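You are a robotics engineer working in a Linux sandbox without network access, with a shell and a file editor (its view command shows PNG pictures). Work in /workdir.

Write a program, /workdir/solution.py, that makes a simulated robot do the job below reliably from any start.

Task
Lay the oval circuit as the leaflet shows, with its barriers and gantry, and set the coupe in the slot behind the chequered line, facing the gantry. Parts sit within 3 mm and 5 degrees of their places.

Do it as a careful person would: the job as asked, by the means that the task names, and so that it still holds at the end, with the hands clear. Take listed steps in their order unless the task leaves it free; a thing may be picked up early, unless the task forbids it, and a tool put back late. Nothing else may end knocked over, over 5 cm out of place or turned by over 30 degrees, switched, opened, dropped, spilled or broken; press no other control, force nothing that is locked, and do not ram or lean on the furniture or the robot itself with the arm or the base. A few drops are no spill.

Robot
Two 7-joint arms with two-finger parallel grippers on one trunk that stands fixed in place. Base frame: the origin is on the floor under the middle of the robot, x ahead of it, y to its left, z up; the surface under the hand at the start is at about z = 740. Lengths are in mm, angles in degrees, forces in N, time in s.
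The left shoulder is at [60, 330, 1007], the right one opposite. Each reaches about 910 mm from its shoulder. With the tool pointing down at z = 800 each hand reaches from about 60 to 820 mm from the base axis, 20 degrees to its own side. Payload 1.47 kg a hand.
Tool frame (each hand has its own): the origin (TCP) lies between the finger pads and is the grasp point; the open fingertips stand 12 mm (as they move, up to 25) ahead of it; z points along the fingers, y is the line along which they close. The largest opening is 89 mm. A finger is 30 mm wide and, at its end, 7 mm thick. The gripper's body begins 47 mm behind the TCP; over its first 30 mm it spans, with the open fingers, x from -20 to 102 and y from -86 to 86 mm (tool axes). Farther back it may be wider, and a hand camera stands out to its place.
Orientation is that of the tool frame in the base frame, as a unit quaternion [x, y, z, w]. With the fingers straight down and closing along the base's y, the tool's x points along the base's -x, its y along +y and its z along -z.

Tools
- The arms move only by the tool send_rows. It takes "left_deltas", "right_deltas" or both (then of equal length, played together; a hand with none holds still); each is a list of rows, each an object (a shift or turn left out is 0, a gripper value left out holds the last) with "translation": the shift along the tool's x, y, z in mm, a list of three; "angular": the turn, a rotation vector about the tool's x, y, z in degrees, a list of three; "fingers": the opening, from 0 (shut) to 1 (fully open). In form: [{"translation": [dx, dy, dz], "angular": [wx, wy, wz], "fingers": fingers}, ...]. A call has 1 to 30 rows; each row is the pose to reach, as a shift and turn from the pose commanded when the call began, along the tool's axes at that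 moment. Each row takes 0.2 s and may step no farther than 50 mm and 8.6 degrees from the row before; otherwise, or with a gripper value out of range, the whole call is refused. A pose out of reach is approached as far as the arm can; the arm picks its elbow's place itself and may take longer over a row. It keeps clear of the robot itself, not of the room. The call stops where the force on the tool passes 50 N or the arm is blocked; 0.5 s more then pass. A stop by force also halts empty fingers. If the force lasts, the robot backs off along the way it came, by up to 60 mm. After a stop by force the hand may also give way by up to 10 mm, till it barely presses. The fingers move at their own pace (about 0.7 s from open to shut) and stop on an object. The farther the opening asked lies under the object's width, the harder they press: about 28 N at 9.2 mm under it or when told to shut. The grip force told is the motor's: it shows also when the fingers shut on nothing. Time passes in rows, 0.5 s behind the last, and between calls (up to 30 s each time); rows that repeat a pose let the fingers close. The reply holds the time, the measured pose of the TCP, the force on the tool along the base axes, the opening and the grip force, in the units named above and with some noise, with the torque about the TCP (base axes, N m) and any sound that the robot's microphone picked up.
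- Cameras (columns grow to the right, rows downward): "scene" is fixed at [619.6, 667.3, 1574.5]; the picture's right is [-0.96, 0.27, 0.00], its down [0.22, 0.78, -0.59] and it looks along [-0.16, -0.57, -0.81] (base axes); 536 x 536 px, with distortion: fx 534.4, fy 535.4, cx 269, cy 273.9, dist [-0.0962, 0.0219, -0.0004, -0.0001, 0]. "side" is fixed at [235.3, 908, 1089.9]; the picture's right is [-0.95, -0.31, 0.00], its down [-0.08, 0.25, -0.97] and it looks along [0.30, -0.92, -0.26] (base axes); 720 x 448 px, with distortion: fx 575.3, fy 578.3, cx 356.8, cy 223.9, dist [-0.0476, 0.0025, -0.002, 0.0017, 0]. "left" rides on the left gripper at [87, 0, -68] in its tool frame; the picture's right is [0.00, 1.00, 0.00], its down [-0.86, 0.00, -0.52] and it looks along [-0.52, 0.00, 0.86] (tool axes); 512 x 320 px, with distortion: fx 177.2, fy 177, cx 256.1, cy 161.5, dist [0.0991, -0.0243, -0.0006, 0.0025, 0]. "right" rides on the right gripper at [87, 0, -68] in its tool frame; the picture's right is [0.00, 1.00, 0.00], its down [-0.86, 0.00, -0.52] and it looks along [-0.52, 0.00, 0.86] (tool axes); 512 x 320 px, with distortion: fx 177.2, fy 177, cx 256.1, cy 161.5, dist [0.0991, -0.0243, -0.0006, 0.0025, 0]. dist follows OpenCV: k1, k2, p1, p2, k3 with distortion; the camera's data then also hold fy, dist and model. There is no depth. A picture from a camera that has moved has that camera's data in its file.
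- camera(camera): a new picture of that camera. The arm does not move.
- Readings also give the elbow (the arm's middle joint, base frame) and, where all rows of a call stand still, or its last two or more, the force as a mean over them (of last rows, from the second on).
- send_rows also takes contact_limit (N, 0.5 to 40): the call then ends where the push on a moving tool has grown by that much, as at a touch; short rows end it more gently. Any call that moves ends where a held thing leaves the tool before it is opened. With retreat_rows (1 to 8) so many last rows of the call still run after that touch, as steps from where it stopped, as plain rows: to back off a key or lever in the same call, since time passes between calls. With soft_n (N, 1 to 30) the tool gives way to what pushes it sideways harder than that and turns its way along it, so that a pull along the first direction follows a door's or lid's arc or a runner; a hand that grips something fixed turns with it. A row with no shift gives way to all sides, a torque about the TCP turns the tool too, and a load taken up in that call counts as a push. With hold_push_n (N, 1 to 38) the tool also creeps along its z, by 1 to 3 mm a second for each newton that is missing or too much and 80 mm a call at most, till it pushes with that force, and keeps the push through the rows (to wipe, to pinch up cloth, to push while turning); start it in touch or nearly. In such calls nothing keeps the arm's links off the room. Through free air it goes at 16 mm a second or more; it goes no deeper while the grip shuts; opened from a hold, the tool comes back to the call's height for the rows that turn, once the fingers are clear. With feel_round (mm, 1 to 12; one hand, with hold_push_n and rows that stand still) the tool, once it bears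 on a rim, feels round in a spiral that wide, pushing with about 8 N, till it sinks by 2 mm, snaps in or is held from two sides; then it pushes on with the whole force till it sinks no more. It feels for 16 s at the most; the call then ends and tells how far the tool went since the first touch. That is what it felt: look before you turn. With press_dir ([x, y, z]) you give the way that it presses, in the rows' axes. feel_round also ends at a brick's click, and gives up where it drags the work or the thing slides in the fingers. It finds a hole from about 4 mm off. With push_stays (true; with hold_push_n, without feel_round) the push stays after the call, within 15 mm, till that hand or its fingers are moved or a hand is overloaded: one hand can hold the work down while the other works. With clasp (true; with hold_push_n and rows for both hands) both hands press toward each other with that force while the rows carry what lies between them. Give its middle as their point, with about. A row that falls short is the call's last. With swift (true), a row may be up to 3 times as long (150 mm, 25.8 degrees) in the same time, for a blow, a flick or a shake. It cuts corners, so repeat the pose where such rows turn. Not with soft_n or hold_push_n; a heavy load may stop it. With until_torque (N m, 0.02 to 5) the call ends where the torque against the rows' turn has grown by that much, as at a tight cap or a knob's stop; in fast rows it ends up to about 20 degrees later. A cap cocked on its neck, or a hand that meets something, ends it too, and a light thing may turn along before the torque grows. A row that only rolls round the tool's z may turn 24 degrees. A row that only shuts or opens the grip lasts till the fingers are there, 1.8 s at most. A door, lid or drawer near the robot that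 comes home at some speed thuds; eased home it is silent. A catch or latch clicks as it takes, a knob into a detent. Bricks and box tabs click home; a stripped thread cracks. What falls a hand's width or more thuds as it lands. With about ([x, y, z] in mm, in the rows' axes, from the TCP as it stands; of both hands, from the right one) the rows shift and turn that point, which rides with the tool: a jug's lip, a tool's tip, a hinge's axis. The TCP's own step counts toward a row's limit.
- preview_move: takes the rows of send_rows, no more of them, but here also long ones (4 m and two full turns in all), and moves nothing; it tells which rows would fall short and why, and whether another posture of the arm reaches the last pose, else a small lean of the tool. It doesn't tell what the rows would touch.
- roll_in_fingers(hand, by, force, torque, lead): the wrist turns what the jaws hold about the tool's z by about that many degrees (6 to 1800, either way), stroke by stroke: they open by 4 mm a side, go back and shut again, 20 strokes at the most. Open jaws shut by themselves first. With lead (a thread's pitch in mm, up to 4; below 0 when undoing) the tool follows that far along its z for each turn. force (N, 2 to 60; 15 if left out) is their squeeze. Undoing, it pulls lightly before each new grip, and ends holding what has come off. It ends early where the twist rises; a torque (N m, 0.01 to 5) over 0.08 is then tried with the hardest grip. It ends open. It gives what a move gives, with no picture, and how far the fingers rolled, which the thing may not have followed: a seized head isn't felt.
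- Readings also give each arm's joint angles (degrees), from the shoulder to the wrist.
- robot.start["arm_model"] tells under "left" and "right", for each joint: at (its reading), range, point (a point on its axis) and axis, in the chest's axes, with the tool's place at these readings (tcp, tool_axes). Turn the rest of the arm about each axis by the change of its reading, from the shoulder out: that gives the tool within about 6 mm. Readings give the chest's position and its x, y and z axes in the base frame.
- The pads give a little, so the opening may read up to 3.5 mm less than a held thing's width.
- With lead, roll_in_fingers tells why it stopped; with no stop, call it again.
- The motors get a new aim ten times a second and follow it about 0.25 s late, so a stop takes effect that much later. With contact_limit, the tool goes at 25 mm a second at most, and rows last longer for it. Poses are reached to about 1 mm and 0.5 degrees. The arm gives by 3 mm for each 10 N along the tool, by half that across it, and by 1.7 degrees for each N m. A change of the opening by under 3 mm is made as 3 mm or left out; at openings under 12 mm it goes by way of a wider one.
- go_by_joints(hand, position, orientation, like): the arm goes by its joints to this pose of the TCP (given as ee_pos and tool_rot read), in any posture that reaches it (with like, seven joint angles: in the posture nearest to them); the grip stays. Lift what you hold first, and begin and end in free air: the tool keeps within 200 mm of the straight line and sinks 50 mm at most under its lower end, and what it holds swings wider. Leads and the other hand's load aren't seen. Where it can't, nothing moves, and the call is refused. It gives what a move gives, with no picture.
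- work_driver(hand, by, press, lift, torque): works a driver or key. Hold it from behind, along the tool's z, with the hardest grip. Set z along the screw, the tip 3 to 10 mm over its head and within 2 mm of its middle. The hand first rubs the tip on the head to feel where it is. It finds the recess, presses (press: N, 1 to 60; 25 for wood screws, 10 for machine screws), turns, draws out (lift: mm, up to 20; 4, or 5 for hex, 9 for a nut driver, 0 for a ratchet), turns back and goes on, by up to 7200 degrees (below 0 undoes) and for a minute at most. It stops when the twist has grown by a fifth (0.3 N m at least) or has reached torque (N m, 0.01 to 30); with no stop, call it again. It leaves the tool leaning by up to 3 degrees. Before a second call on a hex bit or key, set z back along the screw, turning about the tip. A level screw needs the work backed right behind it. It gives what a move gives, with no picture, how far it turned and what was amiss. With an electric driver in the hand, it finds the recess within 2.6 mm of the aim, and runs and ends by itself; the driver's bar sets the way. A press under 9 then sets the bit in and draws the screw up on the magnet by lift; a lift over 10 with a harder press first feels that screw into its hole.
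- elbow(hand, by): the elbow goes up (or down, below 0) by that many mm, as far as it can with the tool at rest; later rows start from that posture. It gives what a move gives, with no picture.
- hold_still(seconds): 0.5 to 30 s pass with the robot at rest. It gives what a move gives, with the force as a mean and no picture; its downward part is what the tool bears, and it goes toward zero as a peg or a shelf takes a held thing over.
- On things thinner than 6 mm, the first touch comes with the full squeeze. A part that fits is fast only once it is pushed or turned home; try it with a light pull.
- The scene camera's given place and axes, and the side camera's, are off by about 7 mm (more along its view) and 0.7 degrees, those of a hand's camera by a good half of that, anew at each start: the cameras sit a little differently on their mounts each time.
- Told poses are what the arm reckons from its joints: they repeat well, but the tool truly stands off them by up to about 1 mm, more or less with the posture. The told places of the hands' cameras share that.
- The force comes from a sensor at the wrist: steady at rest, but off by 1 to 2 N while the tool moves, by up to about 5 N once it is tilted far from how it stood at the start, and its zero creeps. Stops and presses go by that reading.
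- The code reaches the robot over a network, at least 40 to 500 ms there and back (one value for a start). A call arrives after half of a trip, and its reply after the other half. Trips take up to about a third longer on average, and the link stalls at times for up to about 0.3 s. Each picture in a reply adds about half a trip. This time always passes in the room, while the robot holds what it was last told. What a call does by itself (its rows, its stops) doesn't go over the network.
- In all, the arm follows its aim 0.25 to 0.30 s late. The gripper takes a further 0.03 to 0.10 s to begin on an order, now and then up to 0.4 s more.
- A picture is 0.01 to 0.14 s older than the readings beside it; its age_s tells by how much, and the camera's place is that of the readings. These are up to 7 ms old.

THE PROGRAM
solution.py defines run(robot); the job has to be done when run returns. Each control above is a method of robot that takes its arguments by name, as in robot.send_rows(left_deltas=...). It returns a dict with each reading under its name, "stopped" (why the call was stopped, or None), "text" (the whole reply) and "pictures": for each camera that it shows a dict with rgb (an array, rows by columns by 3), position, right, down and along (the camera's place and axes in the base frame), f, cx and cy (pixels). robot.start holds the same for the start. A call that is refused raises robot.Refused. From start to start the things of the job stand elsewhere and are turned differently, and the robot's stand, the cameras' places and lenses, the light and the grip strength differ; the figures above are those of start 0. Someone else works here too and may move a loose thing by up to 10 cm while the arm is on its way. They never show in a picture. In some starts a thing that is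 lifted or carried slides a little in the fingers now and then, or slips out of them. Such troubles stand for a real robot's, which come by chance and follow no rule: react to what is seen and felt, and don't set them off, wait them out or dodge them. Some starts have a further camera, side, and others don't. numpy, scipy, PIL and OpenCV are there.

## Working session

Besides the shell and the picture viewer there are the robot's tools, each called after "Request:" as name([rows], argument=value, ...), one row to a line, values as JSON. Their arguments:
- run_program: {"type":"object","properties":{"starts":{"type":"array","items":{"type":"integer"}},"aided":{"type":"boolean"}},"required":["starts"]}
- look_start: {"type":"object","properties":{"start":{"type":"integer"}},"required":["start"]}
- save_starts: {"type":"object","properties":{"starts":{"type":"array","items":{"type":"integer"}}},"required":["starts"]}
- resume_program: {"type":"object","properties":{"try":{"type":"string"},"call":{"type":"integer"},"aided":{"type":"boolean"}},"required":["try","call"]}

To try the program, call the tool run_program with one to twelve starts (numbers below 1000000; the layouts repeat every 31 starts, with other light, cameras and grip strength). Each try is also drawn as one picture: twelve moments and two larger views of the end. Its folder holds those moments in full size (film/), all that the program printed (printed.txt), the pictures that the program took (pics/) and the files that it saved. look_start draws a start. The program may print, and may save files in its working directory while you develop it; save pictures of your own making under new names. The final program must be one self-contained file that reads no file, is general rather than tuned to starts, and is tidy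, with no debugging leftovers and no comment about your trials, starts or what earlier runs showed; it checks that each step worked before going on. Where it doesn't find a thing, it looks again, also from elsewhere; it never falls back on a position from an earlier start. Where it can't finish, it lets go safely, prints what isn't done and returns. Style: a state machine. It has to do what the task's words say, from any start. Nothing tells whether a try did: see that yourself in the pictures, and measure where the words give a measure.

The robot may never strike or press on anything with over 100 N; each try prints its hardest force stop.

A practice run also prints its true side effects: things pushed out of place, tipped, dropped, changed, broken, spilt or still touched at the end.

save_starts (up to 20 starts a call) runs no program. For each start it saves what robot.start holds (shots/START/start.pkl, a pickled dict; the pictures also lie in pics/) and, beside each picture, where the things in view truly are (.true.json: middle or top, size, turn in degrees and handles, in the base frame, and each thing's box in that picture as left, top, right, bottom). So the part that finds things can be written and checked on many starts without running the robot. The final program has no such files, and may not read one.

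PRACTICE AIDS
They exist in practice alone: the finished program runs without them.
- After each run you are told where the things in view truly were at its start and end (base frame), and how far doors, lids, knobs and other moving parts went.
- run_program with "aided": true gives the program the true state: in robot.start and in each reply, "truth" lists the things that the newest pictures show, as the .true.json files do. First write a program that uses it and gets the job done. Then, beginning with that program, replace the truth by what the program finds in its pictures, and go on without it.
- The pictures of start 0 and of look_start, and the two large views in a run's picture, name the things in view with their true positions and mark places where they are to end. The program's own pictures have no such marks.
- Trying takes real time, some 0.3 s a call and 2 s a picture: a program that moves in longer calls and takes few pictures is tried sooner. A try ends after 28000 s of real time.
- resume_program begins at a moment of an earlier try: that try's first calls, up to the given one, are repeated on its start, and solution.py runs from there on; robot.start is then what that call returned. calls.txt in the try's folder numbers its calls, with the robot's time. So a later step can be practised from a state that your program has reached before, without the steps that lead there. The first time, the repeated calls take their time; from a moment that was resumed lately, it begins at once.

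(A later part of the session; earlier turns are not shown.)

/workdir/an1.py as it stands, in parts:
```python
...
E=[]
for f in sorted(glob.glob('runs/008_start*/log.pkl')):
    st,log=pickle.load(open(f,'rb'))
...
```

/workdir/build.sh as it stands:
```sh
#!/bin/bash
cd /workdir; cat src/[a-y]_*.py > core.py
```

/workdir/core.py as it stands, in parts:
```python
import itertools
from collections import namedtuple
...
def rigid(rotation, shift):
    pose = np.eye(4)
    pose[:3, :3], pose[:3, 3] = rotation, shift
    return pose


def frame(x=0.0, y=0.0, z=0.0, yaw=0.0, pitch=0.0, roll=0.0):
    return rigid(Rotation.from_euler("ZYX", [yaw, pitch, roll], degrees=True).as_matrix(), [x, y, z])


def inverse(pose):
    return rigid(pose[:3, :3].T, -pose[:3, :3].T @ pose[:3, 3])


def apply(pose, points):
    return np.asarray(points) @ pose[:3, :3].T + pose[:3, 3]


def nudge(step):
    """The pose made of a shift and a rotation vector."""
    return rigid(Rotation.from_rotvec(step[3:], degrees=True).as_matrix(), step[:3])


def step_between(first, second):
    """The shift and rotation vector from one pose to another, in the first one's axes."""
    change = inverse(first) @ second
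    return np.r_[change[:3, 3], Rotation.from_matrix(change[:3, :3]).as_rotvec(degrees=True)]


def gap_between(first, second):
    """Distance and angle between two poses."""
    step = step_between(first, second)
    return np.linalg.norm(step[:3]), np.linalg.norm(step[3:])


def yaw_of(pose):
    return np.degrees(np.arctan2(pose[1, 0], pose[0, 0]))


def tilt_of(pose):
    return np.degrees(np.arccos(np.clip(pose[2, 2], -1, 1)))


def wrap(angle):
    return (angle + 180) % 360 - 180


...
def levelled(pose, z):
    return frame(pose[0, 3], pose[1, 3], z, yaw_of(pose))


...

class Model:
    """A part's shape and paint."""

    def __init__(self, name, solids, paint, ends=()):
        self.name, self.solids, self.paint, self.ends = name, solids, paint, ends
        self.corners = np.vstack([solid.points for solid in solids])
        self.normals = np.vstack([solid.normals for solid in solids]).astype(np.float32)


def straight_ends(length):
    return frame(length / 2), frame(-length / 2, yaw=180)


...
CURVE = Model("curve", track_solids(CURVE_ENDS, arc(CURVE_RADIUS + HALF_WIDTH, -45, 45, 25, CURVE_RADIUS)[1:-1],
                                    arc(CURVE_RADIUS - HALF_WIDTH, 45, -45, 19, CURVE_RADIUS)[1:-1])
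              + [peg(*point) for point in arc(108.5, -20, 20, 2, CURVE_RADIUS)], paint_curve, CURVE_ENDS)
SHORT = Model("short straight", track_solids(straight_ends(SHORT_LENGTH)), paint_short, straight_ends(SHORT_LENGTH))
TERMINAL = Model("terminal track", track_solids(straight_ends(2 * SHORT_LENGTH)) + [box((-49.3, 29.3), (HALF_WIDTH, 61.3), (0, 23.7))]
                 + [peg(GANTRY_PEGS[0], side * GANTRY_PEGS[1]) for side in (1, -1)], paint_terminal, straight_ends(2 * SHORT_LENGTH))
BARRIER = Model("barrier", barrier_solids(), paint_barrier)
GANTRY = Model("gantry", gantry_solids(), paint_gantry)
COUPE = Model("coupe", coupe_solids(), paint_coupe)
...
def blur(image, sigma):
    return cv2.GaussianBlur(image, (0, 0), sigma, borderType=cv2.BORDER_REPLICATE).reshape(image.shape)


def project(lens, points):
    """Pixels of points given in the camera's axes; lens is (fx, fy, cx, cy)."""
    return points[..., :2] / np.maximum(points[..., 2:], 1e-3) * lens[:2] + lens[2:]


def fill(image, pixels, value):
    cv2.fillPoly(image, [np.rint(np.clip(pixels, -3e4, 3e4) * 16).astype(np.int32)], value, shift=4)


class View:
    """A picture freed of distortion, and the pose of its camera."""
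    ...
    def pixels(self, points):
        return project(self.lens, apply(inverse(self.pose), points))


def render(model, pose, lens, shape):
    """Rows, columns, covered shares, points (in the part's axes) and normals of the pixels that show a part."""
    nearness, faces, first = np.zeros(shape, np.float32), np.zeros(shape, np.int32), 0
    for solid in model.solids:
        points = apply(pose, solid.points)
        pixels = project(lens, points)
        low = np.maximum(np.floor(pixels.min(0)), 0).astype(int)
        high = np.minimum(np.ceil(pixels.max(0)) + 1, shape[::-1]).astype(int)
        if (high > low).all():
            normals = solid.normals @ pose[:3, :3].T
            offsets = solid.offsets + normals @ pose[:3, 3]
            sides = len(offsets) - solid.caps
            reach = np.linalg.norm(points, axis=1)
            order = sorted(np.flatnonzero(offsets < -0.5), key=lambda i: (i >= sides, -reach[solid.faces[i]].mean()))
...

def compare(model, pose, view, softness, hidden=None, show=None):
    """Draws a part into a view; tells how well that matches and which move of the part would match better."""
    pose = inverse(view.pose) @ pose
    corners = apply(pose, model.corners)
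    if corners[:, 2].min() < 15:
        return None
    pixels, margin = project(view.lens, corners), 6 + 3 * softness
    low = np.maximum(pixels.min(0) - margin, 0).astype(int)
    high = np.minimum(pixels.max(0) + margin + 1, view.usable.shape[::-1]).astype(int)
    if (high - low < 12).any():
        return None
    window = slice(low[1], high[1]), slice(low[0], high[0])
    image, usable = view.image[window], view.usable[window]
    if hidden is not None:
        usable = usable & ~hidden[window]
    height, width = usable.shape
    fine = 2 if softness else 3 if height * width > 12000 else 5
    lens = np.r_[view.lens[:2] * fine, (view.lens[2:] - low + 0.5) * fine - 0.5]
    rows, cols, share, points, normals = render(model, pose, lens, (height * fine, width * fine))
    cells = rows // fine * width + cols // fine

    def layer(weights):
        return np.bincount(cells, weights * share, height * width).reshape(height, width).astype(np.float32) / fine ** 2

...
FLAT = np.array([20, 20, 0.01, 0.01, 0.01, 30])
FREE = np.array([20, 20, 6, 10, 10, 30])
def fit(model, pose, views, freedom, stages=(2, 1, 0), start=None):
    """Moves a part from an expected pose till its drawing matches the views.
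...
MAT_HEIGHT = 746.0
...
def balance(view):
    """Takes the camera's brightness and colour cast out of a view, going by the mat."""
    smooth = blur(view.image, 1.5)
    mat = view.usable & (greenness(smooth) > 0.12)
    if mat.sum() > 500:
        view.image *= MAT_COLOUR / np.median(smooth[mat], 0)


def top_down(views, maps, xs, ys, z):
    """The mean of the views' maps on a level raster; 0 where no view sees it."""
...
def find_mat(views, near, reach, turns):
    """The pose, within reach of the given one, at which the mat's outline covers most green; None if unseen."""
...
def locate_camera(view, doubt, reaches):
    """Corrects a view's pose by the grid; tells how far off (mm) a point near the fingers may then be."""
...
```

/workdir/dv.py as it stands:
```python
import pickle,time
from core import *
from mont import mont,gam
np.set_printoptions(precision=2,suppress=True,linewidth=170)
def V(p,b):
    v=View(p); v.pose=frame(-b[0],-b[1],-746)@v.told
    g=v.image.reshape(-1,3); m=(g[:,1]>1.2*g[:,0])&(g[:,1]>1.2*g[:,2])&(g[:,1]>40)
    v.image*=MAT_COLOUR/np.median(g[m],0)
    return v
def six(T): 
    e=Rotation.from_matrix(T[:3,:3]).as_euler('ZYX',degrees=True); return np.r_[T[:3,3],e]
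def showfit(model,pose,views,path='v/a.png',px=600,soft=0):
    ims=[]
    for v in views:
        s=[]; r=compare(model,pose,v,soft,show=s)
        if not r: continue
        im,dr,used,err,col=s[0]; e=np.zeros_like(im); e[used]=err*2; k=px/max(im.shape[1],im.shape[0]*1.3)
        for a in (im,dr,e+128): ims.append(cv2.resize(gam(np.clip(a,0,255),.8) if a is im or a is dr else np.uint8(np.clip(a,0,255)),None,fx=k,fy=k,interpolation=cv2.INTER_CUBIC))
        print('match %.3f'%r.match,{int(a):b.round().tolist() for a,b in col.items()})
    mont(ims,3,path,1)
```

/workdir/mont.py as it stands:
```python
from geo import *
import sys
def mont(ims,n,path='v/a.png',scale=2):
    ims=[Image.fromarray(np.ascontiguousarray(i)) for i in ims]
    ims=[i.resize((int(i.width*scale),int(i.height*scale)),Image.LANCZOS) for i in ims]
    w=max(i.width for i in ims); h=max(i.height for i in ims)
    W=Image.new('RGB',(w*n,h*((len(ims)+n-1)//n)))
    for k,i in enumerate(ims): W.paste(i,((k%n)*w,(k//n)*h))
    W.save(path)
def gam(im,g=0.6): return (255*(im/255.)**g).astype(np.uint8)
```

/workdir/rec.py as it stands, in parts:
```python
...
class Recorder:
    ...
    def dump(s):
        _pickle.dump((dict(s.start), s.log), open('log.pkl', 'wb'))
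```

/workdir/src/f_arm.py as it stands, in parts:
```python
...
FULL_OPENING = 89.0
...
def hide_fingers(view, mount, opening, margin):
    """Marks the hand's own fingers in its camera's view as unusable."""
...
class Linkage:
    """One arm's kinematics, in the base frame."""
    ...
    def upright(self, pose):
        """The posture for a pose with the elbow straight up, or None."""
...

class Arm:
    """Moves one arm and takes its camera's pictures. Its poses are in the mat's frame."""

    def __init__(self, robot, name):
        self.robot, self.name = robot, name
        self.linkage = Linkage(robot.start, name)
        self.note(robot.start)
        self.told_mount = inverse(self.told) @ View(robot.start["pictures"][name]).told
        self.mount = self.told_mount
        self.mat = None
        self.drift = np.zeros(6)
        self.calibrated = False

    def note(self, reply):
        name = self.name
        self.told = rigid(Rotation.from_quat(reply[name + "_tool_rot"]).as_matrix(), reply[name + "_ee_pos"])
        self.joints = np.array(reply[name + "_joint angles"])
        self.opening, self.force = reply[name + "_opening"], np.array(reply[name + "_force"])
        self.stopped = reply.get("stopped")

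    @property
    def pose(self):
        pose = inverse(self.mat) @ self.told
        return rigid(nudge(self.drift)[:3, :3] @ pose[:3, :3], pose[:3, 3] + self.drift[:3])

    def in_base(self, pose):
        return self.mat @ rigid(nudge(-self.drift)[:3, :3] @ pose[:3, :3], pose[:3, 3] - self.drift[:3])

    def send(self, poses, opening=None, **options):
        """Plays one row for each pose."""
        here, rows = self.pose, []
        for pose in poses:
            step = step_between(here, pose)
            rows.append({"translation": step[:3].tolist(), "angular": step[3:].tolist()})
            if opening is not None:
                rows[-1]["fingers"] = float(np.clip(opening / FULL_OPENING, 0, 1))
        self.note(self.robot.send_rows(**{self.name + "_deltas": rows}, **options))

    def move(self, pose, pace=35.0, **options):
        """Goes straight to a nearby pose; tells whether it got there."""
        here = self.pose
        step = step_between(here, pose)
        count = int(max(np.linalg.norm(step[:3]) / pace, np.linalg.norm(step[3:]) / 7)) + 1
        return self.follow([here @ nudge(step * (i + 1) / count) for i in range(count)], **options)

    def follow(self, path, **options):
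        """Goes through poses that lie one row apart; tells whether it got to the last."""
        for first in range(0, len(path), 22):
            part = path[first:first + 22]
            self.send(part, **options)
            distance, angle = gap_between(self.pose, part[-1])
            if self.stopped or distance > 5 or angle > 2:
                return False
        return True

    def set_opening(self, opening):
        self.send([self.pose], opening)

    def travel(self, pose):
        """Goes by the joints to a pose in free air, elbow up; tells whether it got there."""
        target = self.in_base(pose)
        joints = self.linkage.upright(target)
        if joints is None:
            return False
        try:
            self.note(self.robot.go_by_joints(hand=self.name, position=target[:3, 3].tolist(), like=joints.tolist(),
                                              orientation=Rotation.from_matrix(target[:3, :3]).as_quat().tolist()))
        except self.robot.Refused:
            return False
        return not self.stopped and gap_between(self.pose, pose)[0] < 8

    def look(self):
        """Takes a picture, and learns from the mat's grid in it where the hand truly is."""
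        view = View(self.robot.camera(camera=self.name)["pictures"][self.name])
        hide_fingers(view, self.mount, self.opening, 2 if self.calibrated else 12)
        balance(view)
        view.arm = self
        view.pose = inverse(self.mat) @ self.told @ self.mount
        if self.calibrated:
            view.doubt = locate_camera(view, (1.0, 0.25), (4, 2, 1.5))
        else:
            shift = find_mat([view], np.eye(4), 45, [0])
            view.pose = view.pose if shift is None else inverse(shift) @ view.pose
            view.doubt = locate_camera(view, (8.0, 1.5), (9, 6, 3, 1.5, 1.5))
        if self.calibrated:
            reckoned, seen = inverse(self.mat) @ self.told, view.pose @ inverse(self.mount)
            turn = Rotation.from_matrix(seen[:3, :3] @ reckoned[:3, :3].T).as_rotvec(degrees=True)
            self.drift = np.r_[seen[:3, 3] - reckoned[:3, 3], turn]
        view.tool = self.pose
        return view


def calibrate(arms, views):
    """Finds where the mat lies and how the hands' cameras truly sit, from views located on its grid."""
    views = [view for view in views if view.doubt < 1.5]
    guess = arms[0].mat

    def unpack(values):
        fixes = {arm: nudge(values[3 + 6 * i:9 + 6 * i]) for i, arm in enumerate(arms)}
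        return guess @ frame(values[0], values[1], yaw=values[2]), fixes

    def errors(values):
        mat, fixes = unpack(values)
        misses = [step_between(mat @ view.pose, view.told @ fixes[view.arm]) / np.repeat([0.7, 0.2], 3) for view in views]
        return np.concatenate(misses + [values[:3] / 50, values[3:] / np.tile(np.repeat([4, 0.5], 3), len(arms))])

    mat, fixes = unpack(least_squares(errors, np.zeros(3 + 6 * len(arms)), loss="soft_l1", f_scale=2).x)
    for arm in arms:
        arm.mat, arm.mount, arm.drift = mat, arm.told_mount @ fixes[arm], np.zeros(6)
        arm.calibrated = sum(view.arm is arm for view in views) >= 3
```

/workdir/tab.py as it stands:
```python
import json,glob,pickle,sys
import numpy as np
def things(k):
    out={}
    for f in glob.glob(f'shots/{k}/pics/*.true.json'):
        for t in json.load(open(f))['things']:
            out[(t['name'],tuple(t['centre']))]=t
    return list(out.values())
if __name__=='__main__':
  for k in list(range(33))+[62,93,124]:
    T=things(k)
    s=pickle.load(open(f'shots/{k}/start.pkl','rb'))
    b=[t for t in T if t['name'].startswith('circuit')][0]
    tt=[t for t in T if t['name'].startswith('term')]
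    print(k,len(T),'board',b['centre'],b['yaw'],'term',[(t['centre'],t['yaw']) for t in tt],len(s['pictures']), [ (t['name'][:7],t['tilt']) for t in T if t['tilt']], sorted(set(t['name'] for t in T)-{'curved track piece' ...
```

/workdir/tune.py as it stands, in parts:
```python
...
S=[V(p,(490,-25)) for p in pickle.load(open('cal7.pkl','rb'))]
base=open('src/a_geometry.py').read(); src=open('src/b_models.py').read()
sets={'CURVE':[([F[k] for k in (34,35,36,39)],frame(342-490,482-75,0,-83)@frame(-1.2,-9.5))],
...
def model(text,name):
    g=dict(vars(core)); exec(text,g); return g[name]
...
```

Request:
run_program(starts=[0])

```text
start 0: the program ran to its end; ended at 44 s after 48 calls; force stops 0; side effects: none; picture: runs/009_start0/film.png
truly, at the start (base frame, mm): curved track piece middle [425.0, -291.0, 755.0], turned -90.0 degrees; crash barrier middle [681.0, -165.0, 754.0], turned -90.0 degrees; curved track piece middle [390.0, 299.0, 755.0], turned 94.0 degrees; crash barrier middle [680.0, 215.0, 754.0], turned -90.0 degrees; curved track piece middle [521.0, -291.0, 755.0], turned -90.0 degrees; crash barrier middle [695.0, -318.0, 753.0], turned 170.0 degrees; curved track piece middle [521.0, 339.0, 755.0], turned -90.0 degrees; crash barrier middle [680.0, 360.0, 754.0], turned -90.0 degrees; short track piece middle [453.0, 152.0, 751.0], turned 112.0 degrees; short track piece middle [427.0, -110.0, 751.0], turned -50.0 degrees; start gantry middle [615.0, 390.0, 774.0], turned 0.0 degrees; racing coupe middle [615.0, -341.0, 759.0], turned -90.0 degrees; circuit work board middle [540.0, 25.0, 745.0], turned -90.0 degrees; terminal track middle [632.0, 25.0, 758.0], turned -90.0 degrees
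truly, at the end (base frame, mm): curved track piece middle [425.0, -291.0, 755.0], turned -90.0 degrees; crash barrier middle [681.0, -165.0, 754.0], turned -90.0 degrees; curved track piece middle [390.0, 299.0, 755.0], turned 94.0 degrees; crash barrier middle [680.0, 215.0, 754.0], turned -90.0 degrees; curved track piece middle [521.0, -291.0, 755.0], turned -90.0 degrees; crash barrier middle [695.0, -318.0, 753.0], turned 170.0 degrees; curved track piece middle [521.0, 339.0, 755.0], turned -90.0 degrees; crash barrier middle [680.0, 360.0, 754.0], turned -90.0 degrees; short track piece middle [453.0, 152.0, 751.0], turned 112.0 degrees; short track piece middle [427.0, -110.0, 751.0], turned -50.0 degrees; start gantry middle [615.0, 390.0, 774.0], turned 0.0 degrees; racing coupe middle [615.0, -341.0, 759.0], turned -90.0 degrees; circuit work board middle [540.0, 25.0, 745.0], turned -90.0 degrees; terminal track middle [632.0, 25.0, 758.0], turned -90.0 degrees; circuit leaflet middle [828.0, -40.0, 873.0], turned -88.0 degrees
```

```bash
cd /workdir && cat runs/009_start0/out.txt
```

```text
(-60, 0, 120) (0, 0, 0) [487.3, -178.4, 905.8] [0.001, 1.0, 0.0, 0.0] [91.4, 3.8, -72.6, 126.2, 4.5, 52.7, -163.8]
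(0, 0, 0) (0, 0, 0) [487.3, -178.2, 905.7] [0.001, 1.0, 0.001, 0.001] [91.5, 3.6, -72.6, 126.3, 4.4, 52.6, -163.7]
(0, 0, 0) (0, 0, 0) [487.3, -178.2, 905.8] [0.001, 1.0, 0.001, 0.001] [91.4, 3.6, -72.6, 126.3, 4.4, 52.6, -163.7]
(0, 0, 0) (0, 0, 0) [487.3, -178.2, 905.8] [0.001, 1.0, 0.001, 0.001] [91.4, 3.6, -72.6, 126.3, 4.4, 52.6, -163.7]
(0.25, 0, 0) (0, 0, 0) [487.3, -178.2, 905.8] [0.001, 1.0, 0.001, 0.001] [91.4, 3.6, -72.6, 126.3, 4.4, 52.6, -163.7]
(0.25, 0, 0) (0, 0, 0) [487.3, -178.2, 905.8] [0.001, 1.0, 0.001, 0.001] [91.4, 3.6, -72.6, 126.3, 4.4, 52.6, -163.7]
(0.25, 0, 0) (0, 0, 0) [487.3, -178.2, 905.8] [0.001, 1.0, 0.001, 0.001] [91.4, 3.6, -72.6, 126.3, 4.4, 52.6, -163.7]
(0.25, 0, 0) (0, 0, 0) [486.4, -177.7, 905.6] [0.001, 1.0, 0.001, 0.001] [91.7, 3.2, -72.7, 126.5, 3.8, 52.6, -163.2]
(0.25, 0, 0) (0, 0, 0) [486.5, -177.7, 905.7] [0.001, 1.0, 0.001, 0.001] [91.7, 3.2, -72.7, 126.5, 3.9, 52.6, -163.2]
(0.25, 0, 0) (0, 0, 0) [486.5, -177.7, 905.7] [0.001, 1.0, 0.001, 0.001] [91.7, 3.2, -72.7, 126.5, 3.9, 52.6, -163.2]
(0.25, 0, 0) (0, 0, 0) [486.0, -178.8, 905.5] [0.001, 1.0, 0.001, 0.001] [91.7, 2.8, -72.8, 126.6, 3.5, 52.5, -163.1]
(0.25, 0, 0) (0, 0, 0) [486.1, -178.8, 905.6] [0.001, 1.0, 0.001, 0.001] [91.7, 2.9, -72.8, 126.6, 3.5, 52.5, -163.0]
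(0.25, 0, 0) (0, 0, 0) [485.1, -178.6, 905.6] [0.001, 1.0, 0.001, 0.001] [91.9, 2.4, -72.8, 126.8, 2.9, 52.5, -162.5]
(0, 0, 0.25) (0, 0, 0) [485.2, -178.7, 905.7] [0.001, 1.0, 0.001, 0.001] [91.9, 2.4, -72.8, 126.8, 2.9, 52.5, -162.5]
(0, 0, 0.25) (0, 0, 0) [485.2, -178.7, 905.7] [0.001, 1.0, 0.001, 0.001] [91.9, 2.4, -72.8, 126.8, 2.9, 52.5, -162.5]
(0, 0, 0.25) (0, 0, 0) [485.1, -178.7, 904.7] [0.001, 1.0, 0.0, 0.001] [91.8, 2.7, -72.7, 126.9, 3.2, 52.3, -162.8]
(0, 0, 0.25) (0, 0, 0) [485.1, -178.6, 904.7] [0.001, 1.0, 0.001, 0.001] [91.8, 2.6, -72.7, 126.9, 3.2, 52.3, -162.8]
(0, 0, 0.25) (0, 0, 0) [485.1, -178.7, 904.7] [0.001, 1.0, 0.001, 0.001] [91.8, 2.6, -72.7, 126.9, 3.2, 52.3, -162.8]
(0, 0, 0.25) (0, 0, 0) [485.1, -178.7, 904.7] [0.001, 1.0, 0.001, 0.001] [91.8, 2.6, -72.7, 126.9, 3.2, 52.3, -162.8]
(0, 0, 0.25) (0, 0, 0) [485.1, -178.7, 904.7] [0.001, 1.0, 0.001, 0.001] [91.8, 2.6, -72.7, 126.9, 3.2, 52.3, -162.8]
(0, 0, 0.25) (0, 0, 0) [485.4, -178.7, 903.5] [0.001, 1.0, 0.0, 0.001] [91.7, 2.9, -72.6, 126.9, 3.6, 52.2, -163.0]
(0, 0, 0.25) (0, 0, 0) [485.4, -178.6, 903.7] [0.001, 1.0, 0.001, 0.001] [91.7, 2.9, -72.6, 126.9, 3.6, 52.2, -163.0]
(0, 0, 0) (0, 0, 0.15) [485.4, -178.6, 903.6] [0.001, 1.0, 0.001, 0.001] [91.7, 2.9, -72.6, 126.9, 3.6, 52.2, -163.0]
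(0, 0, 0) (0, 0, 0.15) [485.4, -178.6, 903.6] [0.001, 1.0, 0.001, 0.001] [91.7, 2.9, -72.6, 126.9, 3.6, 52.2, -163.0]
(0, 0, 0) (0, 0, 0.15) [485.4, -178.6, 903.6] [0.005, 1.0, 0.001, 0.001] [91.7, 2.9, -72.6, 126.9, 3.6, 52.2, -162.5]
(0, 0, 0) (0, 0, 0.15) [485.4, -178.6, 903.6] [0.005, 1.0, 0.001, 0.001] [91.7, 2.9, -72.6, 126.9, 3.6, 52.2, -162.5]
(0, 0, 0) (0, 0, 0.15) [485.4, -178.6, 903.6] [0.005, 1.0, 0.001, 0.001] [91.7, 2.9, -72.6, 126.9, 3.6, 52.2, -162.5]
(0, 0, 0) (0, 0, 0.15) [485.4, -178.6, 903.6] [0.01, 1.0, 0.001, 0.001] [91.7, 2.9, -72.6, 126.9, 3.6, 52.2, -162.0]
(0, 0, 0) (0, 0.15, 0) [485.4, -178.6, 903.6] [0.01, 1.0, 0.001, 0.001] [91.7, 2.9, -72.6, 126.9, 3.6, 52.2, -162.0]
(0, 0, 0) (0, 0.15, 0) [485.6, -178.7, 903.8] [0.01, 1.0, 0.002, -0.004] [95.9, 5.2, -77.5, 126.4, 6.8, 53.0, -164.6]
(0, 0, 0) (0, 0.15, 0) [485.5, -178.7, 903.6] [0.01, 1.0, 0.002, -0.004] [95.9, 5.2, -77.5, 126.4, 6.8, 52.9, -164.5]
(0, 0, 0) (0, 0.15, 0) [485.5, -178.7, 903.6] [0.01, 1.0, 0.002, -0.004] [95.9, 5.2, -77.5, 126.4, 6.8, 52.9, -164.5]
(0, 0, 0) (0, 0.15, 0) [485.5, -178.7, 903.6] [0.01, 1.0, 0.002, -0.004] [95.9, 5.2, -77.5, 126.4, 6.8, 52.9, -164.5]
(0, 0, 0) (0, 0.15, 0) [485.7, -178.8, 903.7] [0.01, 1.0, 0.003, -0.008] [94.9, 6.2, -76.8, 126.0, 8.2, 53.6, -165.7]
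(0, 0, 0) (0, 0, 30) [485.4, -177.9, 903.4] [0.268, 0.963, -0.002, -0.009] [97.4, 8.9, -79.8, 125.6, 11.3, 54.4, -137.9]
(0.25, 0, 0) (0, 0, 0) [485.5, -178.0, 903.8] [0.267, 0.964, -0.002, -0.009] [97.5, 8.8, -79.8, 125.6, 11.2, 54.4, -138.0]
(0.25, 0, 0) (0, 0, 0) [485.5, -178.0, 903.7] [0.267, 0.964, -0.002, -0.009] [97.5, 8.8, -79.8, 125.6, 11.2, 54.4, -138.0]
(0.25, 0, 0) (0, 0, 0) [485.5, -178.0, 903.7] [0.267, 0.964, -0.002, -0.009] [97.5, 8.8, -79.8, 125.6, 11.2, 54.4, -138.0]
(0.25, 0, 0) (0, 0, 0) [485.5, -178.0, 903.7] [0.267, 0.964, -0.002, -0.009] [97.5, 8.8, -79.8, 125.6, 11.2, 54.4, -138.0]
(0.25, 0, 0) (0, 0, 0) [484.7, -177.9, 903.6] [0.267, 0.964, -0.001, -0.009] [98.1, 8.4, -80.3, 125.8, 10.7, 54.3, -137.6]
(0.25, 0, 0) (0, 0, 0) [484.6, -177.8, 903.6] [0.267, 0.964, -0.002, -0.009] [98.1, 8.4, -80.3, 125.8, 10.7, 54.3, -137.6]
(0.25, 0, 0) (0, 0, 0) [484.6, -177.8, 903.6] [0.267, 0.964, -0.002, -0.009] [98.1, 8.4, -80.3, 125.8, 10.7, 54.3, -137.6]
(0.25, 0, 0) (0, 0, 0) [484.6, -177.8, 903.6] [0.267, 0.964, -0.002, -0.009] [98.1, 8.4, -80.3, 125.8, 10.7, 54.3, -137.6]
(0.25, 0, 0) (0, 0, 0) [484.6, -177.8, 903.6] [0.267, 0.964, -0.002, -0.009] [98.1, 8.4, -80.3, 125.8, 10.7, 54.3, -137.6]
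(0, 0, 5) (0, 0, 0) [484.5, -178.1, 898.4] [0.268, 0.963, -0.002, -0.01] [96.4, 9.4, -78.8, 126.2, 12.0, 53.6, -138.5]
(0, 0, 5) (0, 0, 0) [484.3, -177.8, 893.5] [0.267, 0.964, -0.002, -0.01] [95.1, 10.3, -77.4, 126.5, 13.1, 53.0, -139.3]
(0, 0, 5) (0, 0, 0) [484.3, -177.8, 888.5] [0.267, 0.964, -0.002, -0.009] [93.8, 11.2, -76.1, 126.8, 14.2, 52.3, -140.1]
(0, 0, 5) (0, 0, 0) [483.5, -177.7, 883.8] [0.267, 0.964, -0.001, -0.009] [92.9, 11.7, -75.2, 127.3, 15.0, 51.6, -140.6]
```

```bash
cd /workdir && python - <<'E'
import re
s=open('src/f_arm.py').read()
old=s[s.index("class Arm:"):s.index("def calibrate")]
new='''class Arm:
    """Moves one arm and takes its camera's pictures. Its poses are in the mat's frame."""

    def __init__(self, robot, name):
        self.robot, self.name = robot, name
        self.side = 1 if name == "left" else -1
        self.linkage = Linkage(robot.start, name)
        self.note(robot.start)
        self.aim = self.told
        self.told_mount = inverse(self.told) @ View(robot.start["pictures"][name]).told
        self.mount = self.told_mount
        self.mat = None
        self.drift = np.zeros(6)
        self.calibrated = False

    def note(self, reply):
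        name = self.name
        self.told = rigid(Rotation.from_quat(reply[name + "_tool_rot"]).as_matrix(), reply[name + "_ee_pos"])
        self.joints = np.array(reply[name + "_joint angles"])
        self.opening, self.force = reply[name + "_opening"], np.array(reply[name + "_force"])
        self.stopped = reply.get("stopped")

    def on_mat(self, pose):
        pose = inverse(self.mat) @ pose
        return rigid(nudge(self.drift)[:3, :3] @ pose[:3, :3], pose[:3, 3] + self.drift[:3])

    def in_base(self, pose):
        return self.mat @ rigid(nudge(-self.drift)[:3, :3] @ pose[:3, :3], pose[:3, 3] - self.drift[:3])

    @property
    def pose(self):
        return self.on_mat(self.told)

    def keep_aim(self, aim):
        """Keeps track of the commanded pose, from which rows count; the arm stands near it unless it was halted."""
        miss = step_between(aim, self.told)
        usual = np.repeat([0.7, 0.3], 3)
        halted = self.stopped or (abs(miss) > 3 * usual).any()
        self.aim = self.told if halted else aim @ nudge(miss - np.clip(miss, -usual, usual))

    def send(self, poses, opening=None, **options):
        """Plays one row for each pose."""
        aims, rows = [self.in_base(pose) for pose in poses], []
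        for aim in aims:
            step = step_between(self.aim, aim)
            rows.append({"translation": step[:3].tolist(), "angular": step[3:].tolist()})
            if opening is not None:
                rows[-1]["fingers"] = float(np.clip(opening / FULL_OPENING, 0, 1))
        self.note(self.robot.send_rows(**{self.name + "_deltas": rows}, **options))
        self.keep_aim(aims[-1])

    def move(self, pose, pace=30.0, **options):
        """Goes straight to a nearby pose; tells whether it got there."""
        here = self.on_mat(self.aim)
        step = step_between(here, pose)
        count = int(max(np.linalg.norm(step[:3]) / pace, np.linalg.norm(step[3:]) / 6)) + 1
        return self.follow([here @ nudge(step * (i + 1) / count) for i in range(count)], **options)

    def follow(self, path, **options):
        """Goes through poses that lie one row apart; tells whether it got to the last."""
        for first in range(0, len(path), 22):
            part = path[first:first + 22]
            self.send(part, **options)
            distance, angle = gap_between(self.pose, part[-1])
            if self.stopped or distance > 5 or angle > 2:
                return False
        return True

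    def set_opening(self, opening):
        self.send([self.on_mat(self.aim)], opening)

    def travel(self, pose):
        """Goes by the joints to a pose in free air, elbow up; tells whether it got there."""
        target = self.in_base(pose)
        joints = self.linkage.upright(target)
        if joints is None:
            return False
        try:
            self.note(self.robot.go_by_joints(hand=self.name, position=target[:3, 3].tolist(), like=joints.tolist(),
                                              orientation=Rotation.from_matrix(target[:3, :3]).as_quat().tolist()))
        except self.robot.Refused:
            return False
        self.keep_aim(target)
        return not self.stopped and gap_between(self.pose, pose)[0] < 8

    def picture(self):
        view = View(self.robot.camera(camera=self.name)["pictures"][self.name])
        hide_fingers(view, self.mount, self.opening, 2 if self.calibrated else 12)
        balance(view)
        view.arm, view.pose = self, inverse(self.mat) @ self.told @ self.mount
        return view

    def look(self):
        """Takes a picture, and learns from the mat's grid in it where the hand truly is."""
        view = self.picture()
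        locate_camera(view, (1.0, 0.25), (4, 2, 1.5))
        reckoned, seen = inverse(self.mat) @ self.told, view.pose @ inverse(self.mount)
        turn = Rotation.from_matrix(seen[:3, :3] @ reckoned[:3, :3].T).as_rotvec(degrees=True)
        self.drift = np.r_[seen[:3, 3] - reckoned[:3, 3], turn]
        return view


'''
s=s.replace(old,new)
open('src/f_arm.py','w').write(s)
E
cat > off.py <<'E'
import pickle,sys,glob,time
from dv import *
from tab import things
KIND={'curved track piece':(CURVE,frame(-1.2,-9.5)),'short track piece':(SHORT,frame()),'crash barrier':(BARRIER,frame(0,-7.7)),'start gantry':(GANTRY,frame()),'racing coupe':(COUPE,frame()),'terminal track':(TERMINAL,frame(0,-16.8))}
def truth_parts(T,board=None):
    b=board or [t for t in T if t['name']=='circuit work board'][0]['centre']
    out=[]
    for t in T:
        if t['name'] in KIND:
            m,o=KIND[t['name']]
            out.append((m,frame(t['centre'][0]-b[0],t['centre'][1]-b[1],t['foot_top_z'][0]-746 if not t['tilt'] else 0,t['yaw'])@o,t['tilt']))
    return out,b
class Replay:
    class Refused(Exception): pass
    def __init__(s,f):
        s.start,s.log=pickle.load(open(f,'rb'))
def replay_survey(f):
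    R=Replay(f)
    arms=[Arm(R,n) for n in('left','right')]
    mat=find_mat([View(p) for p in R.start['pictures'].values()], frame(560, 0, MAT_HEIGHT), 240, range(-12, 13, 3))
    for a in arms:a.mat=mat
    views=[]
    for name,kw,r in R.log:
        if not isinstance(r,dict): continue
        if name=='camera':
            a=arms[kw['camera']=='right']; R.camera=lambda camera:r
            v=a.picture()
            if not views:
                shift=find_mat([v],np.eye(4),45,[0]); v.pose=inverse(shift)@v.pose
            v.doubt=locate_camera(v,(8.0,1.5),(14,8,4,2,1.5,1.5))
            views.append(v); calibrate(arms,views)
            for a in arms: a.calibrated=False
        else:
            for a in arms:
                if a.name+'_ee_pos' in r: a.note(r)
    return arms,views
if __name__=='__main__':
  out={}
  for f in sorted(glob.glob('runs/008_start*/log.pkl')):
    k=int(f.split('start')[1].split('/')[0]); t=time.time()
    arms,views=replay_survey(f)
    res=np.array([step_between(arms[0].mat @ v.pose, v.told @ inverse(v.arm.told_mount) @ v.arm.mount) for v in views])
    print(k,'doubt',np.array([v.doubt for v in views]),'mat',arms[0].mat[:2,3]-truth_parts(things(k))[1][:2],round(yaw_of(arms[0].mat),2),'res',abs(res).max(0),round(time.time()-t,1))
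    for v in views: v.arm=v.arm.name
    out[k]=views
  pickle.dump(out,open('survey.pkl','wb'))
E
./build.sh; python off.py
```

```text
0 doubt [0.13 0.17 0.19 0.13 0.15 0.19 0.25 0.15] mat [-0.09 -0.31] 0.04 res [0.58 0.54 0.26 0.09 0.1  0.06] 1.2
10 doubt [0.14 0.15 0.16 0.15 0.14 0.16 0.21 0.16] mat [-0.38  0.35] -0.02 res [0.49 0.48 0.62 0.14 0.09 0.14] 1.2
13 doubt [0.2  0.21 0.32 0.17 0.15 0.2  0.28 0.14] mat [0.   0.15] 0.05 res [0.59 0.44 0.18 0.11 0.1  0.08] 1.2
14 doubt [0.17 0.18 0.29 0.19 0.15 0.17 0.2  0.15] mat [-0.18  0.12] 0.03 res [0.2  0.35 0.18 0.1  0.09 0.08] 1.1
17 doubt [0.17 0.21 0.29 0.16 0.14 0.17 0.22 0.19] mat [-0.66  0.44] 0.08 res [0.34 0.59 0.29 0.16 0.07 0.07] 1.2
23 doubt [0.21 0.2  0.28 0.16 0.15 0.21 0.3  0.17] mat [0.01 0.34] 0.1 res [0.69 0.83 0.66 0.2  0.08 0.1 ] 1.2
24 doubt [0.15 0.22 0.29 0.17 0.17 0.19 0.29 0.19] mat [-0.62  0.62] 0.09 res [0.48 0.61 0.41 0.15 0.09 0.03] 1.1
26 doubt [0.19 0.23 0.25 0.19 0.14 0.14 0.25 0.18] mat [-0.34  0.21] -0.0 res [0.38 0.57 0.35 0.17 0.11 0.1 ] 1.3
29 doubt [0.21 0.17 0.18 0.18 0.2  0.21 0.34 0.17] mat [-0.29  0.54] 0.08 res [0.54 0.97 0.58 0.16 0.06 0.04] 1.1
30 doubt [0.18 0.21 0.23 0.17 0.17 0.21 0.28 0.17] mat [-0.29  0.42] -0.06 res [0.53 0.7  0.4  0.07 0.11 0.09] 1.2
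4 doubt [0.18 0.16 0.24 0.14 0.17 0.14 0.25 0.17] mat [-0.3  -0.18] 0.0 res [0.23 0.34 0.3  0.1  0.08 0.04] 1.2
7 doubt [0.25 0.26 0.41 0.3  0.21 0.24 0.45 0.23] mat [-0.49  0.24] 0.01 res [0.43 0.42 0.25 0.1  0.14 0.08] 1.2
```

```bash
cd /workdir && cat > m2.py <<'E'
from off import *
S=pickle.load(open('survey.pkl','rb'))
ims=[]
for k in (0,13,7):
    views=S[k]
    xs,ys=np.arange(-230,230,1.0),np.arange(-500,500,1.0)
    im=np.dstack([top_down(views,[np.ascontiguousarray(v.image[...,c]) for v in views],xs,ys,10.) for c in range(3)])
    ims.append(np.uint8(np.clip(im[::-1,::-1],0,255)))
mont(ims,1,'v/a.png',0.9)
E
python m2.py
```

```text
(no output)
```

View /workdir/v/a.png

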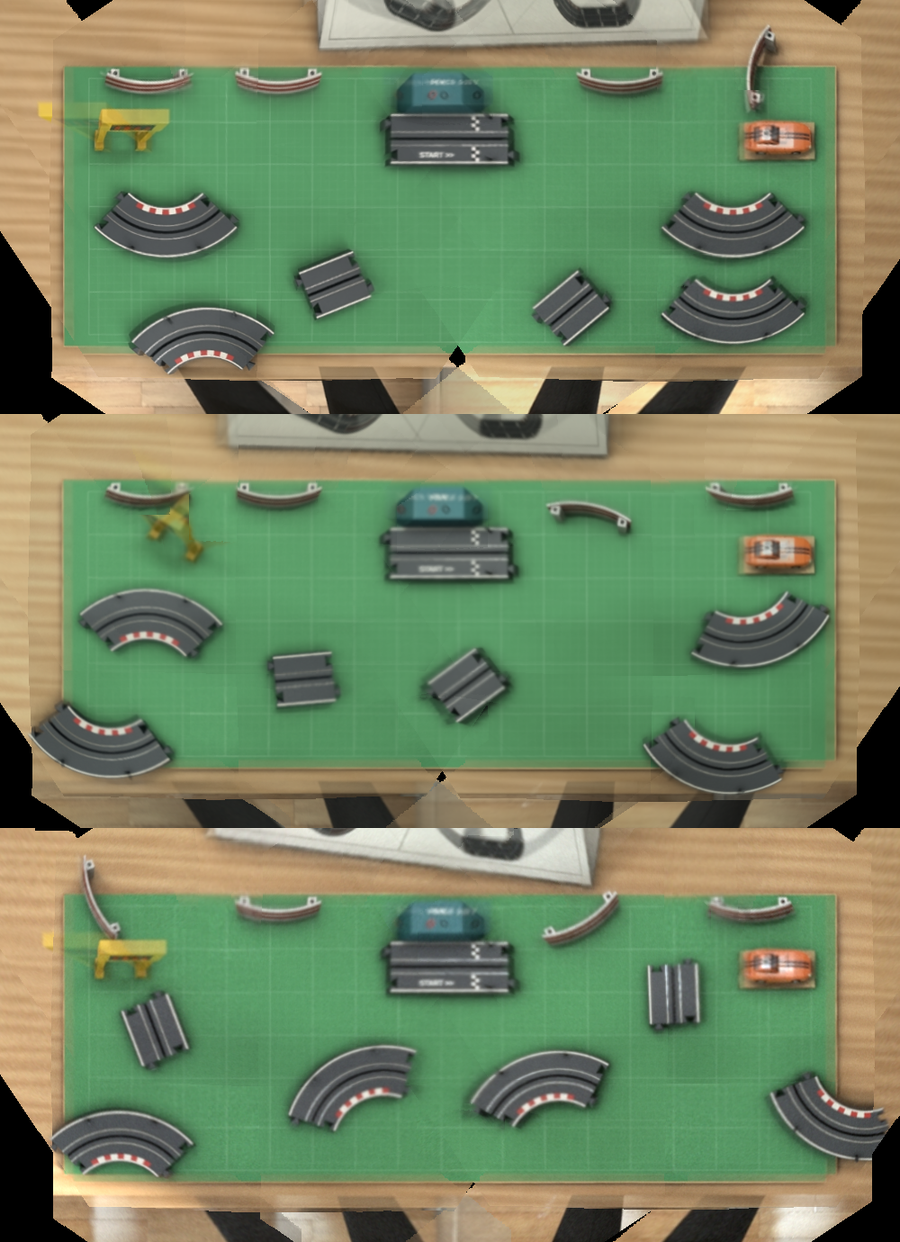

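```bash
cd /workdir && python - <<'E'
s=open('src/b_models.py').read()
old=s[s.index("class Model:"):s.index("def straight_ends")]
new='''def surface_points(solid, spacing=2.5):
    """Points along a solid's edges and, for a prism, over its top."""
    points = []
    for face in solid.faces:
        for first, second in zip(solid.points[face], np.roll(solid.points[face], 1, 0)):
            points.append(np.linspace(first, second, int(np.linalg.norm(second - first) / spacing) + 2))
    if solid.caps:
        top = solid.points[solid.faces[-1]]
        outline = np.float32(top[:, :2])
        points += [[(x, y, top[0, 2])] for x in np.arange(*np.sort(top[:, 0])[[0, -1]], 2 * spacing)
                   for y in np.arange(*np.sort(top[:, 1])[[0, -1]], 2 * spacing) if cv2.pointPolygonTest(outline, (x, y), False) > 0]
    points = np.vstack(points)
    return points[np.unique(np.rint(points / spacing * 1.5), axis=0, return_index=True)[1]]


class Model:
    """A part's shape and paint."""

    def __init__(self, name, solids, paint, ends=()):
        self.name, self.solids, self.paint, self.ends = name, solids, paint, ends
        self.corners = np.vstack([solid.points for solid in solids])
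        self.normals = np.vstack([solid.normals for solid in solids]).astype(np.float32)
        self.cloud = np.vstack([surface_points(solid) for solid in solids])
        self.middle = (self.corners.min(0) + self.corners.max(0)) / 2


'''
s=s.replace(old,new)
open('src/b_models.py','w').write(s)
s=open('src/c_vision.py').read()
s=s.replace("def compare(model, pose, view, softness, hidden=None, show=None):","def compare(model, pose, view, softness, show=None):")
s=s.replace("""    if hidden is not None:
        usable = usable & ~hidden[window]
""","")
s=s.replace('''        return project(self.lens, apply(inverse(self.pose), points))
''','''        return project(self.lens, apply(inverse(self.pose), points))

    def without(self, parts, margin=1):
        """This view with the pixels that show the given parts marked as unusable."""
        mask = np.zeros(self.usable.shape, np.uint8)
        for part in parts:
            for solid in part.model.solids:
                points = apply(inverse(self.pose) @ part.pose, solid.points)
                if points[:, 2].min() > 5:
                    pixels = project(self.lens, points)
                    for face in solid.faces:
                        fill(mask, pixels[face], 1)
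        view = copy.copy(self)
        view.usable = self.usable & (cv2.dilate(mask, np.ones((2 * margin + 1,) * 2, np.uint8)) == 0)
        return view
''')
open('src/c_vision.py','w').write(s)
s=open('src/a_geometry.py').read()
s=s.replace("import itertools","import copy\nimport itertools")
open('src/a_geometry.py','w').write(s)
E
cat > src/e_finding.py <<'E'


# ---------------------------------------------------------------- finding the parts

Looks = namedtuple("Looks", "hue good rests")
LOOKS = {
    TERMINAL: Looks("grey", 0.5, [(frame(), 10)]),
    CURVE: Looks("grey", 0.6, [(frame(), 10)]),
    SHORT: Looks("grey", 0.6, [(frame(), 10)]),
    COUPE: Looks("orange", 0.45, [(frame(), 13)]),
    GANTRY: Looks("yellow", 0.55, [(frame(), 48), (frame(z=9.7, pitch=94), 10)]),
    BARRIER: Looks("pale", 0.65, [(frame(), 10), (frame(z=16, roll=-90), 14), (frame(z=1.2, roll=90), 6)]),
}
SEARCH_CELL = 2.0
SEARCH_X, SEARCH_Y = np.arange(-260, 300, SEARCH_CELL), np.arange(-580, 580, SEARCH_CELL)


class Part:
    """One of the set's parts, where it was last seen, and the place on the circuit that it has taken."""

    def __init__(self, model, pose):
        self.model, self.pose, self.place = model, pose, None

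    @property
    def cloud(self):
        return apply(self.pose, self.model.cloud)

    @property
    def middle(self):
        return apply(self.pose, self.model.middle)


def hue_maps(view):
    """How much each pixel looks like each kind of part, from 0 to 1."""
    image = np.maximum(blur(view.image, 0.7), 0) + 4
    red, green, blue = np.moveaxis(image / image.sum(2, keepdims=True), 2, 0)
    light = image.mean(2)

    def over(value, low, high):
        return np.clip((value - low) / (high - low), 0, 1)

    ungreen = over(green - (red + blue) / 2, 0.10, 0.05)
    neutral = ungreen * over(red - blue, 0.11, 0.06)
    vivid = over(red - blue, 0.22, 0.30)
    yellowness = (green - blue) / np.maximum(red - blue, 0.05)
    return {"grey": neutral * over(light, 150, 110),
            "pale": np.maximum(neutral, over(red - green, 0.03, 0.07) * over(yellowness, 0.35, 0.2)) * over(light, 50, 80),
            "yellow": vivid * over(yellowness, 0.5, 0.62),
            "orange": vivid * over(yellowness, 0.55, 0.43)}


def stencil(model, pose, height):
    """Weights on a level raster round a part's origin: above 0 on its outline near this height, below 0 beside it."""
    half = int(np.linalg.norm(model.corners, axis=1).max() / SEARCH_CELL) + 6
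    mask = np.zeros((4 * (2 * half + 1),) * 2, np.uint8)
    for solid in model.solids:
        points = apply(pose, solid.points)
        if points[:, 2].max() > height - 7:
            for face in solid.faces:
                fill(mask, (points[face][:, 1::-1] / SEARCH_CELL + half + 0.5) * 4 - 0.5, 1)
    inside, near, far = (cv2.resize(np.float32(cv2.dilate(mask, cv2.getStructuringElement(cv2.MORPH_ELLIPSE, (size, size)))),
                                    None, fx=0.25, fy=0.25, interpolation=cv2.INTER_AREA) for size in (3, 15, 39))
    return inside / inside.sum() - 0.7 * (far - near) / (far - near).sum()


def candidates(model, views):
    """Poses at which the views' colours suggest a part of this kind, the likeliest first."""
    looks, found = LOOKS[model], []
    maps = [hue_maps(view)[looks.hue] for view in views]
    for rest, height in looks.rests:
        plan = top_down(views, maps, SEARCH_X, SEARCH_Y, float(height))
        poses = [frame(yaw=yaw) @ rest for yaw in range(0, 360, 10)]
        scores = np.array([cv2.filter2D(plan, -1, stencil(model, pose, height), borderType=cv2.BORDER_CONSTANT) for pose in poses])
        best = scores.max(0)
        for i, j in np.argwhere((best > 0.2) & (best == cv2.dilate(best, np.ones((11, 11))))):
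            turns = scores[:, i, j]
            first = turns.argmax()
            second = (first + 9 + np.roll(turns, -first - 9)[:19].argmax()) % len(poses)
            found += [(turns[k], frame(SEARCH_X[i], SEARCH_Y[j]) @ poses[k]) for k in (first, second) if turns[k] > 0.7 * turns[first]]
    return [pose for _, pose in sorted(found, key=lambda entry: -entry[0])]


def best_views(model, pose, views, count=2):
    """The views that show a part largest and most fully."""
    points, scores = apply(pose, model.cloud[::7]), []
    for view in views:
        cols, rows = np.rint(np.clip(view.pixels(points), 0, np.array(view.usable.shape[::-1]) - 1)).astype(int).T
        scores.append(view.usable[rows, cols].mean() ** 2 / np.linalg.norm(points.mean(0) - view.pose[:3, 3]))
    order = np.argsort(scores)[::-1][:count]
    return [views[i] for i in order if scores[i] > max(0.6 * scores[order[0]], 3e-4)]


def measure(model, pose, views, stages=(2, 1, 0)):
    """Fits a part near a pose, as lying flat on the mat unless the views tell otherwise."""
    views = best_views(model, pose, views)
    free = fit(model, pose, views, FREE, stages)
    if tilt_of(free.pose) < 7 and abs(free.pose[2, 3]) < 5:
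        flat = fit(model, levelled(free.pose, 0.0), views, FLAT, (1, 0))
        if flat.match > free.match - 0.025:
            return flat
    return free


def overlap(part, others):
    """The share of a part that lies inside other parts."""
    clouds = [other.cloud for other in others if np.linalg.norm(other.middle - part.middle) < 170]
    return np.mean(cKDTree(np.vstack(clouds)).query(part.cloud[::3])[0] < 3.5) if clouds else 0.0


def search(model, count, views, known):
    """Up to so many parts of one kind that the views show, apart from the known ones."""
    found = []
    for pose in candidates(model, views)[:16 + 6 * count]:
        others = known + [part for _, part in found]
        if overlap(Part(model, pose), others) > 0.45:
            continue
        result = measure(model, pose, views, (3, 2, 1, 0))
        part = Part(model, result.pose)
        if DEBUG: print('    ', model.name, six(pose), six(result.pose), round(result.match, 2), round(result.seen), round(overlap(part, others), 2))
        if result.match > LOOKS[model].good and overlap(part, others) < 0.25:
            found.append((result.match, part))
            if len(found) == count:
                break
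    return [part for _, part in found]
E
./build.sh
cat > d1.py <<'E'
from off import *
import core
core.six=six; core.DEBUG=len(sys.argv)>2
S=pickle.load(open('survey.pkl','rb'))
for k in (S if len(sys.argv)<2 else map(int,sys.argv[1].split(','))):
    views=S[k]; T,b=truth_parts(things(k)); known=[]; t=time.time()
    for m,n in ((TERMINAL,1),(CURVE,4),(SHORT,2),(COUPE,1),(GANTRY,1),(BARRIER,4)):
        known+=search(m,n,views,known)
    msg=[]
    for m,P,tilt in T:
        c=[p for p in known if p.model is m]
        p=min(c,key=lambda p:np.linalg.norm(p.pose[:2,3]-P[:2,3])) if c else None
        if p is None: msg.append(m.name+' none'); continue
        d=np.linalg.norm(p.pose[:2,3]-P[:2,3]); dy=wrap(yaw_of(p.pose)-yaw_of(P))
        if m in(SHORT,GANTRY): dy=(dy+90)%180-90
        if m is GANTRY: dy=abs(dy)%90 if abs(dy)<45 else 90-abs(dy)
        if d>2 or abs(dy)>2 or abs(tilt_of(p.pose)-tilt)>2: msg.append('%s d%.1f y%.1f t%.1f/%d z%.1f'%(m.name,d,dy,tilt_of(p.pose),tilt,p.pose[2,3]))
    print(k,len(known),len(T),round(time.time()-t,1),msg)
E
python d1.py
```

```text
0 13 13 10.3 ['barrier d125.3 y10.5 t43.2/0 z-53.7', 'barrier d343.7 y10.5 t43.2/0 z-53.7', 'barrier d388.0 y137.6 t99.2/0 z25.8']
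10 13 12 17.2 ['barrier d175.8 y169.9 t0.0/0 z0.0', 'short straight d429.0 y55.6 t80.3/0 z21.3']
13 13 13 8.8 ['barrier d4.0 y0.8 t20.7/0 z3.9', 'barrier d21.0 y-8.9 t11.8/0 z24.7', 'barrier d12.3 y5.3 t7.1/0 z14.8', 'short straight d180.5 y-30.9 t0.0/0 z-0.0']
14 12 13 16.5 ['barrier d196.5 y-165.1 t0.0/0 z0.0']
17 13 13 13.3 ['barrier d284.6 y177.2 t57.3/0 z-7.3', 'barrier d5.5 y4.3 t26.5/0 z7.9', 'barrier d437.7 y151.2 t57.3/0 z-7.3', 'short straight d293.7 y79.9 t0.0/0 z0.0']
23 13 13 10.0 ['barrier d3.5 y3.0 t8.6/0 z-1.2', 'barrier d125.6 y66.6 t0.0/0 z0.0', 'short straight d306.0 y77.1 t73.8/0 z23.3']
24 13 13 9.8 []
26 11 13 16.8 ['barrier d3.3 y0.9 t26.3/0 z6.1', 'barrier d145.4 y-0.1 t0.0/0 z0.0', 'barrier d145.1 y0.9 t26.3/0 z6.1', 'short straight d263.4 y-14.2 t0.0/0 z0.0']
29 13 13 11.0 ['barrier d60.7 y-10.8 t54.7/0 z13.7', 'barrier d2.2 y-0.4 t13.3/14 z3.4']
30 13 13 10.0 ['barrier d43.5 y174.3 t56.9/0 z-1.6', 'barrier d4.0 y-0.9 t26.9/0 z8.0', 'barrier d20.9 y-8.3 t11.5/0 z24.2', 'barrier d12.9 y-8.1 t49.1/0 z5.7', 'coupe d2.0 y-0.2 t9.7/9 z2.7']
4 11 13 15.5 ['barrier d345.5 y4.0 t0.0/0 z0.0', 'barrier d24.7 y-11.3 t12.2/0 z25.3', 'barrier d524.9 y-0.0 t0.0/0 z0.0']
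7 13 13 8.5 ['short straight d413.5 y-65.4 t33.3/0 z23.7']
```

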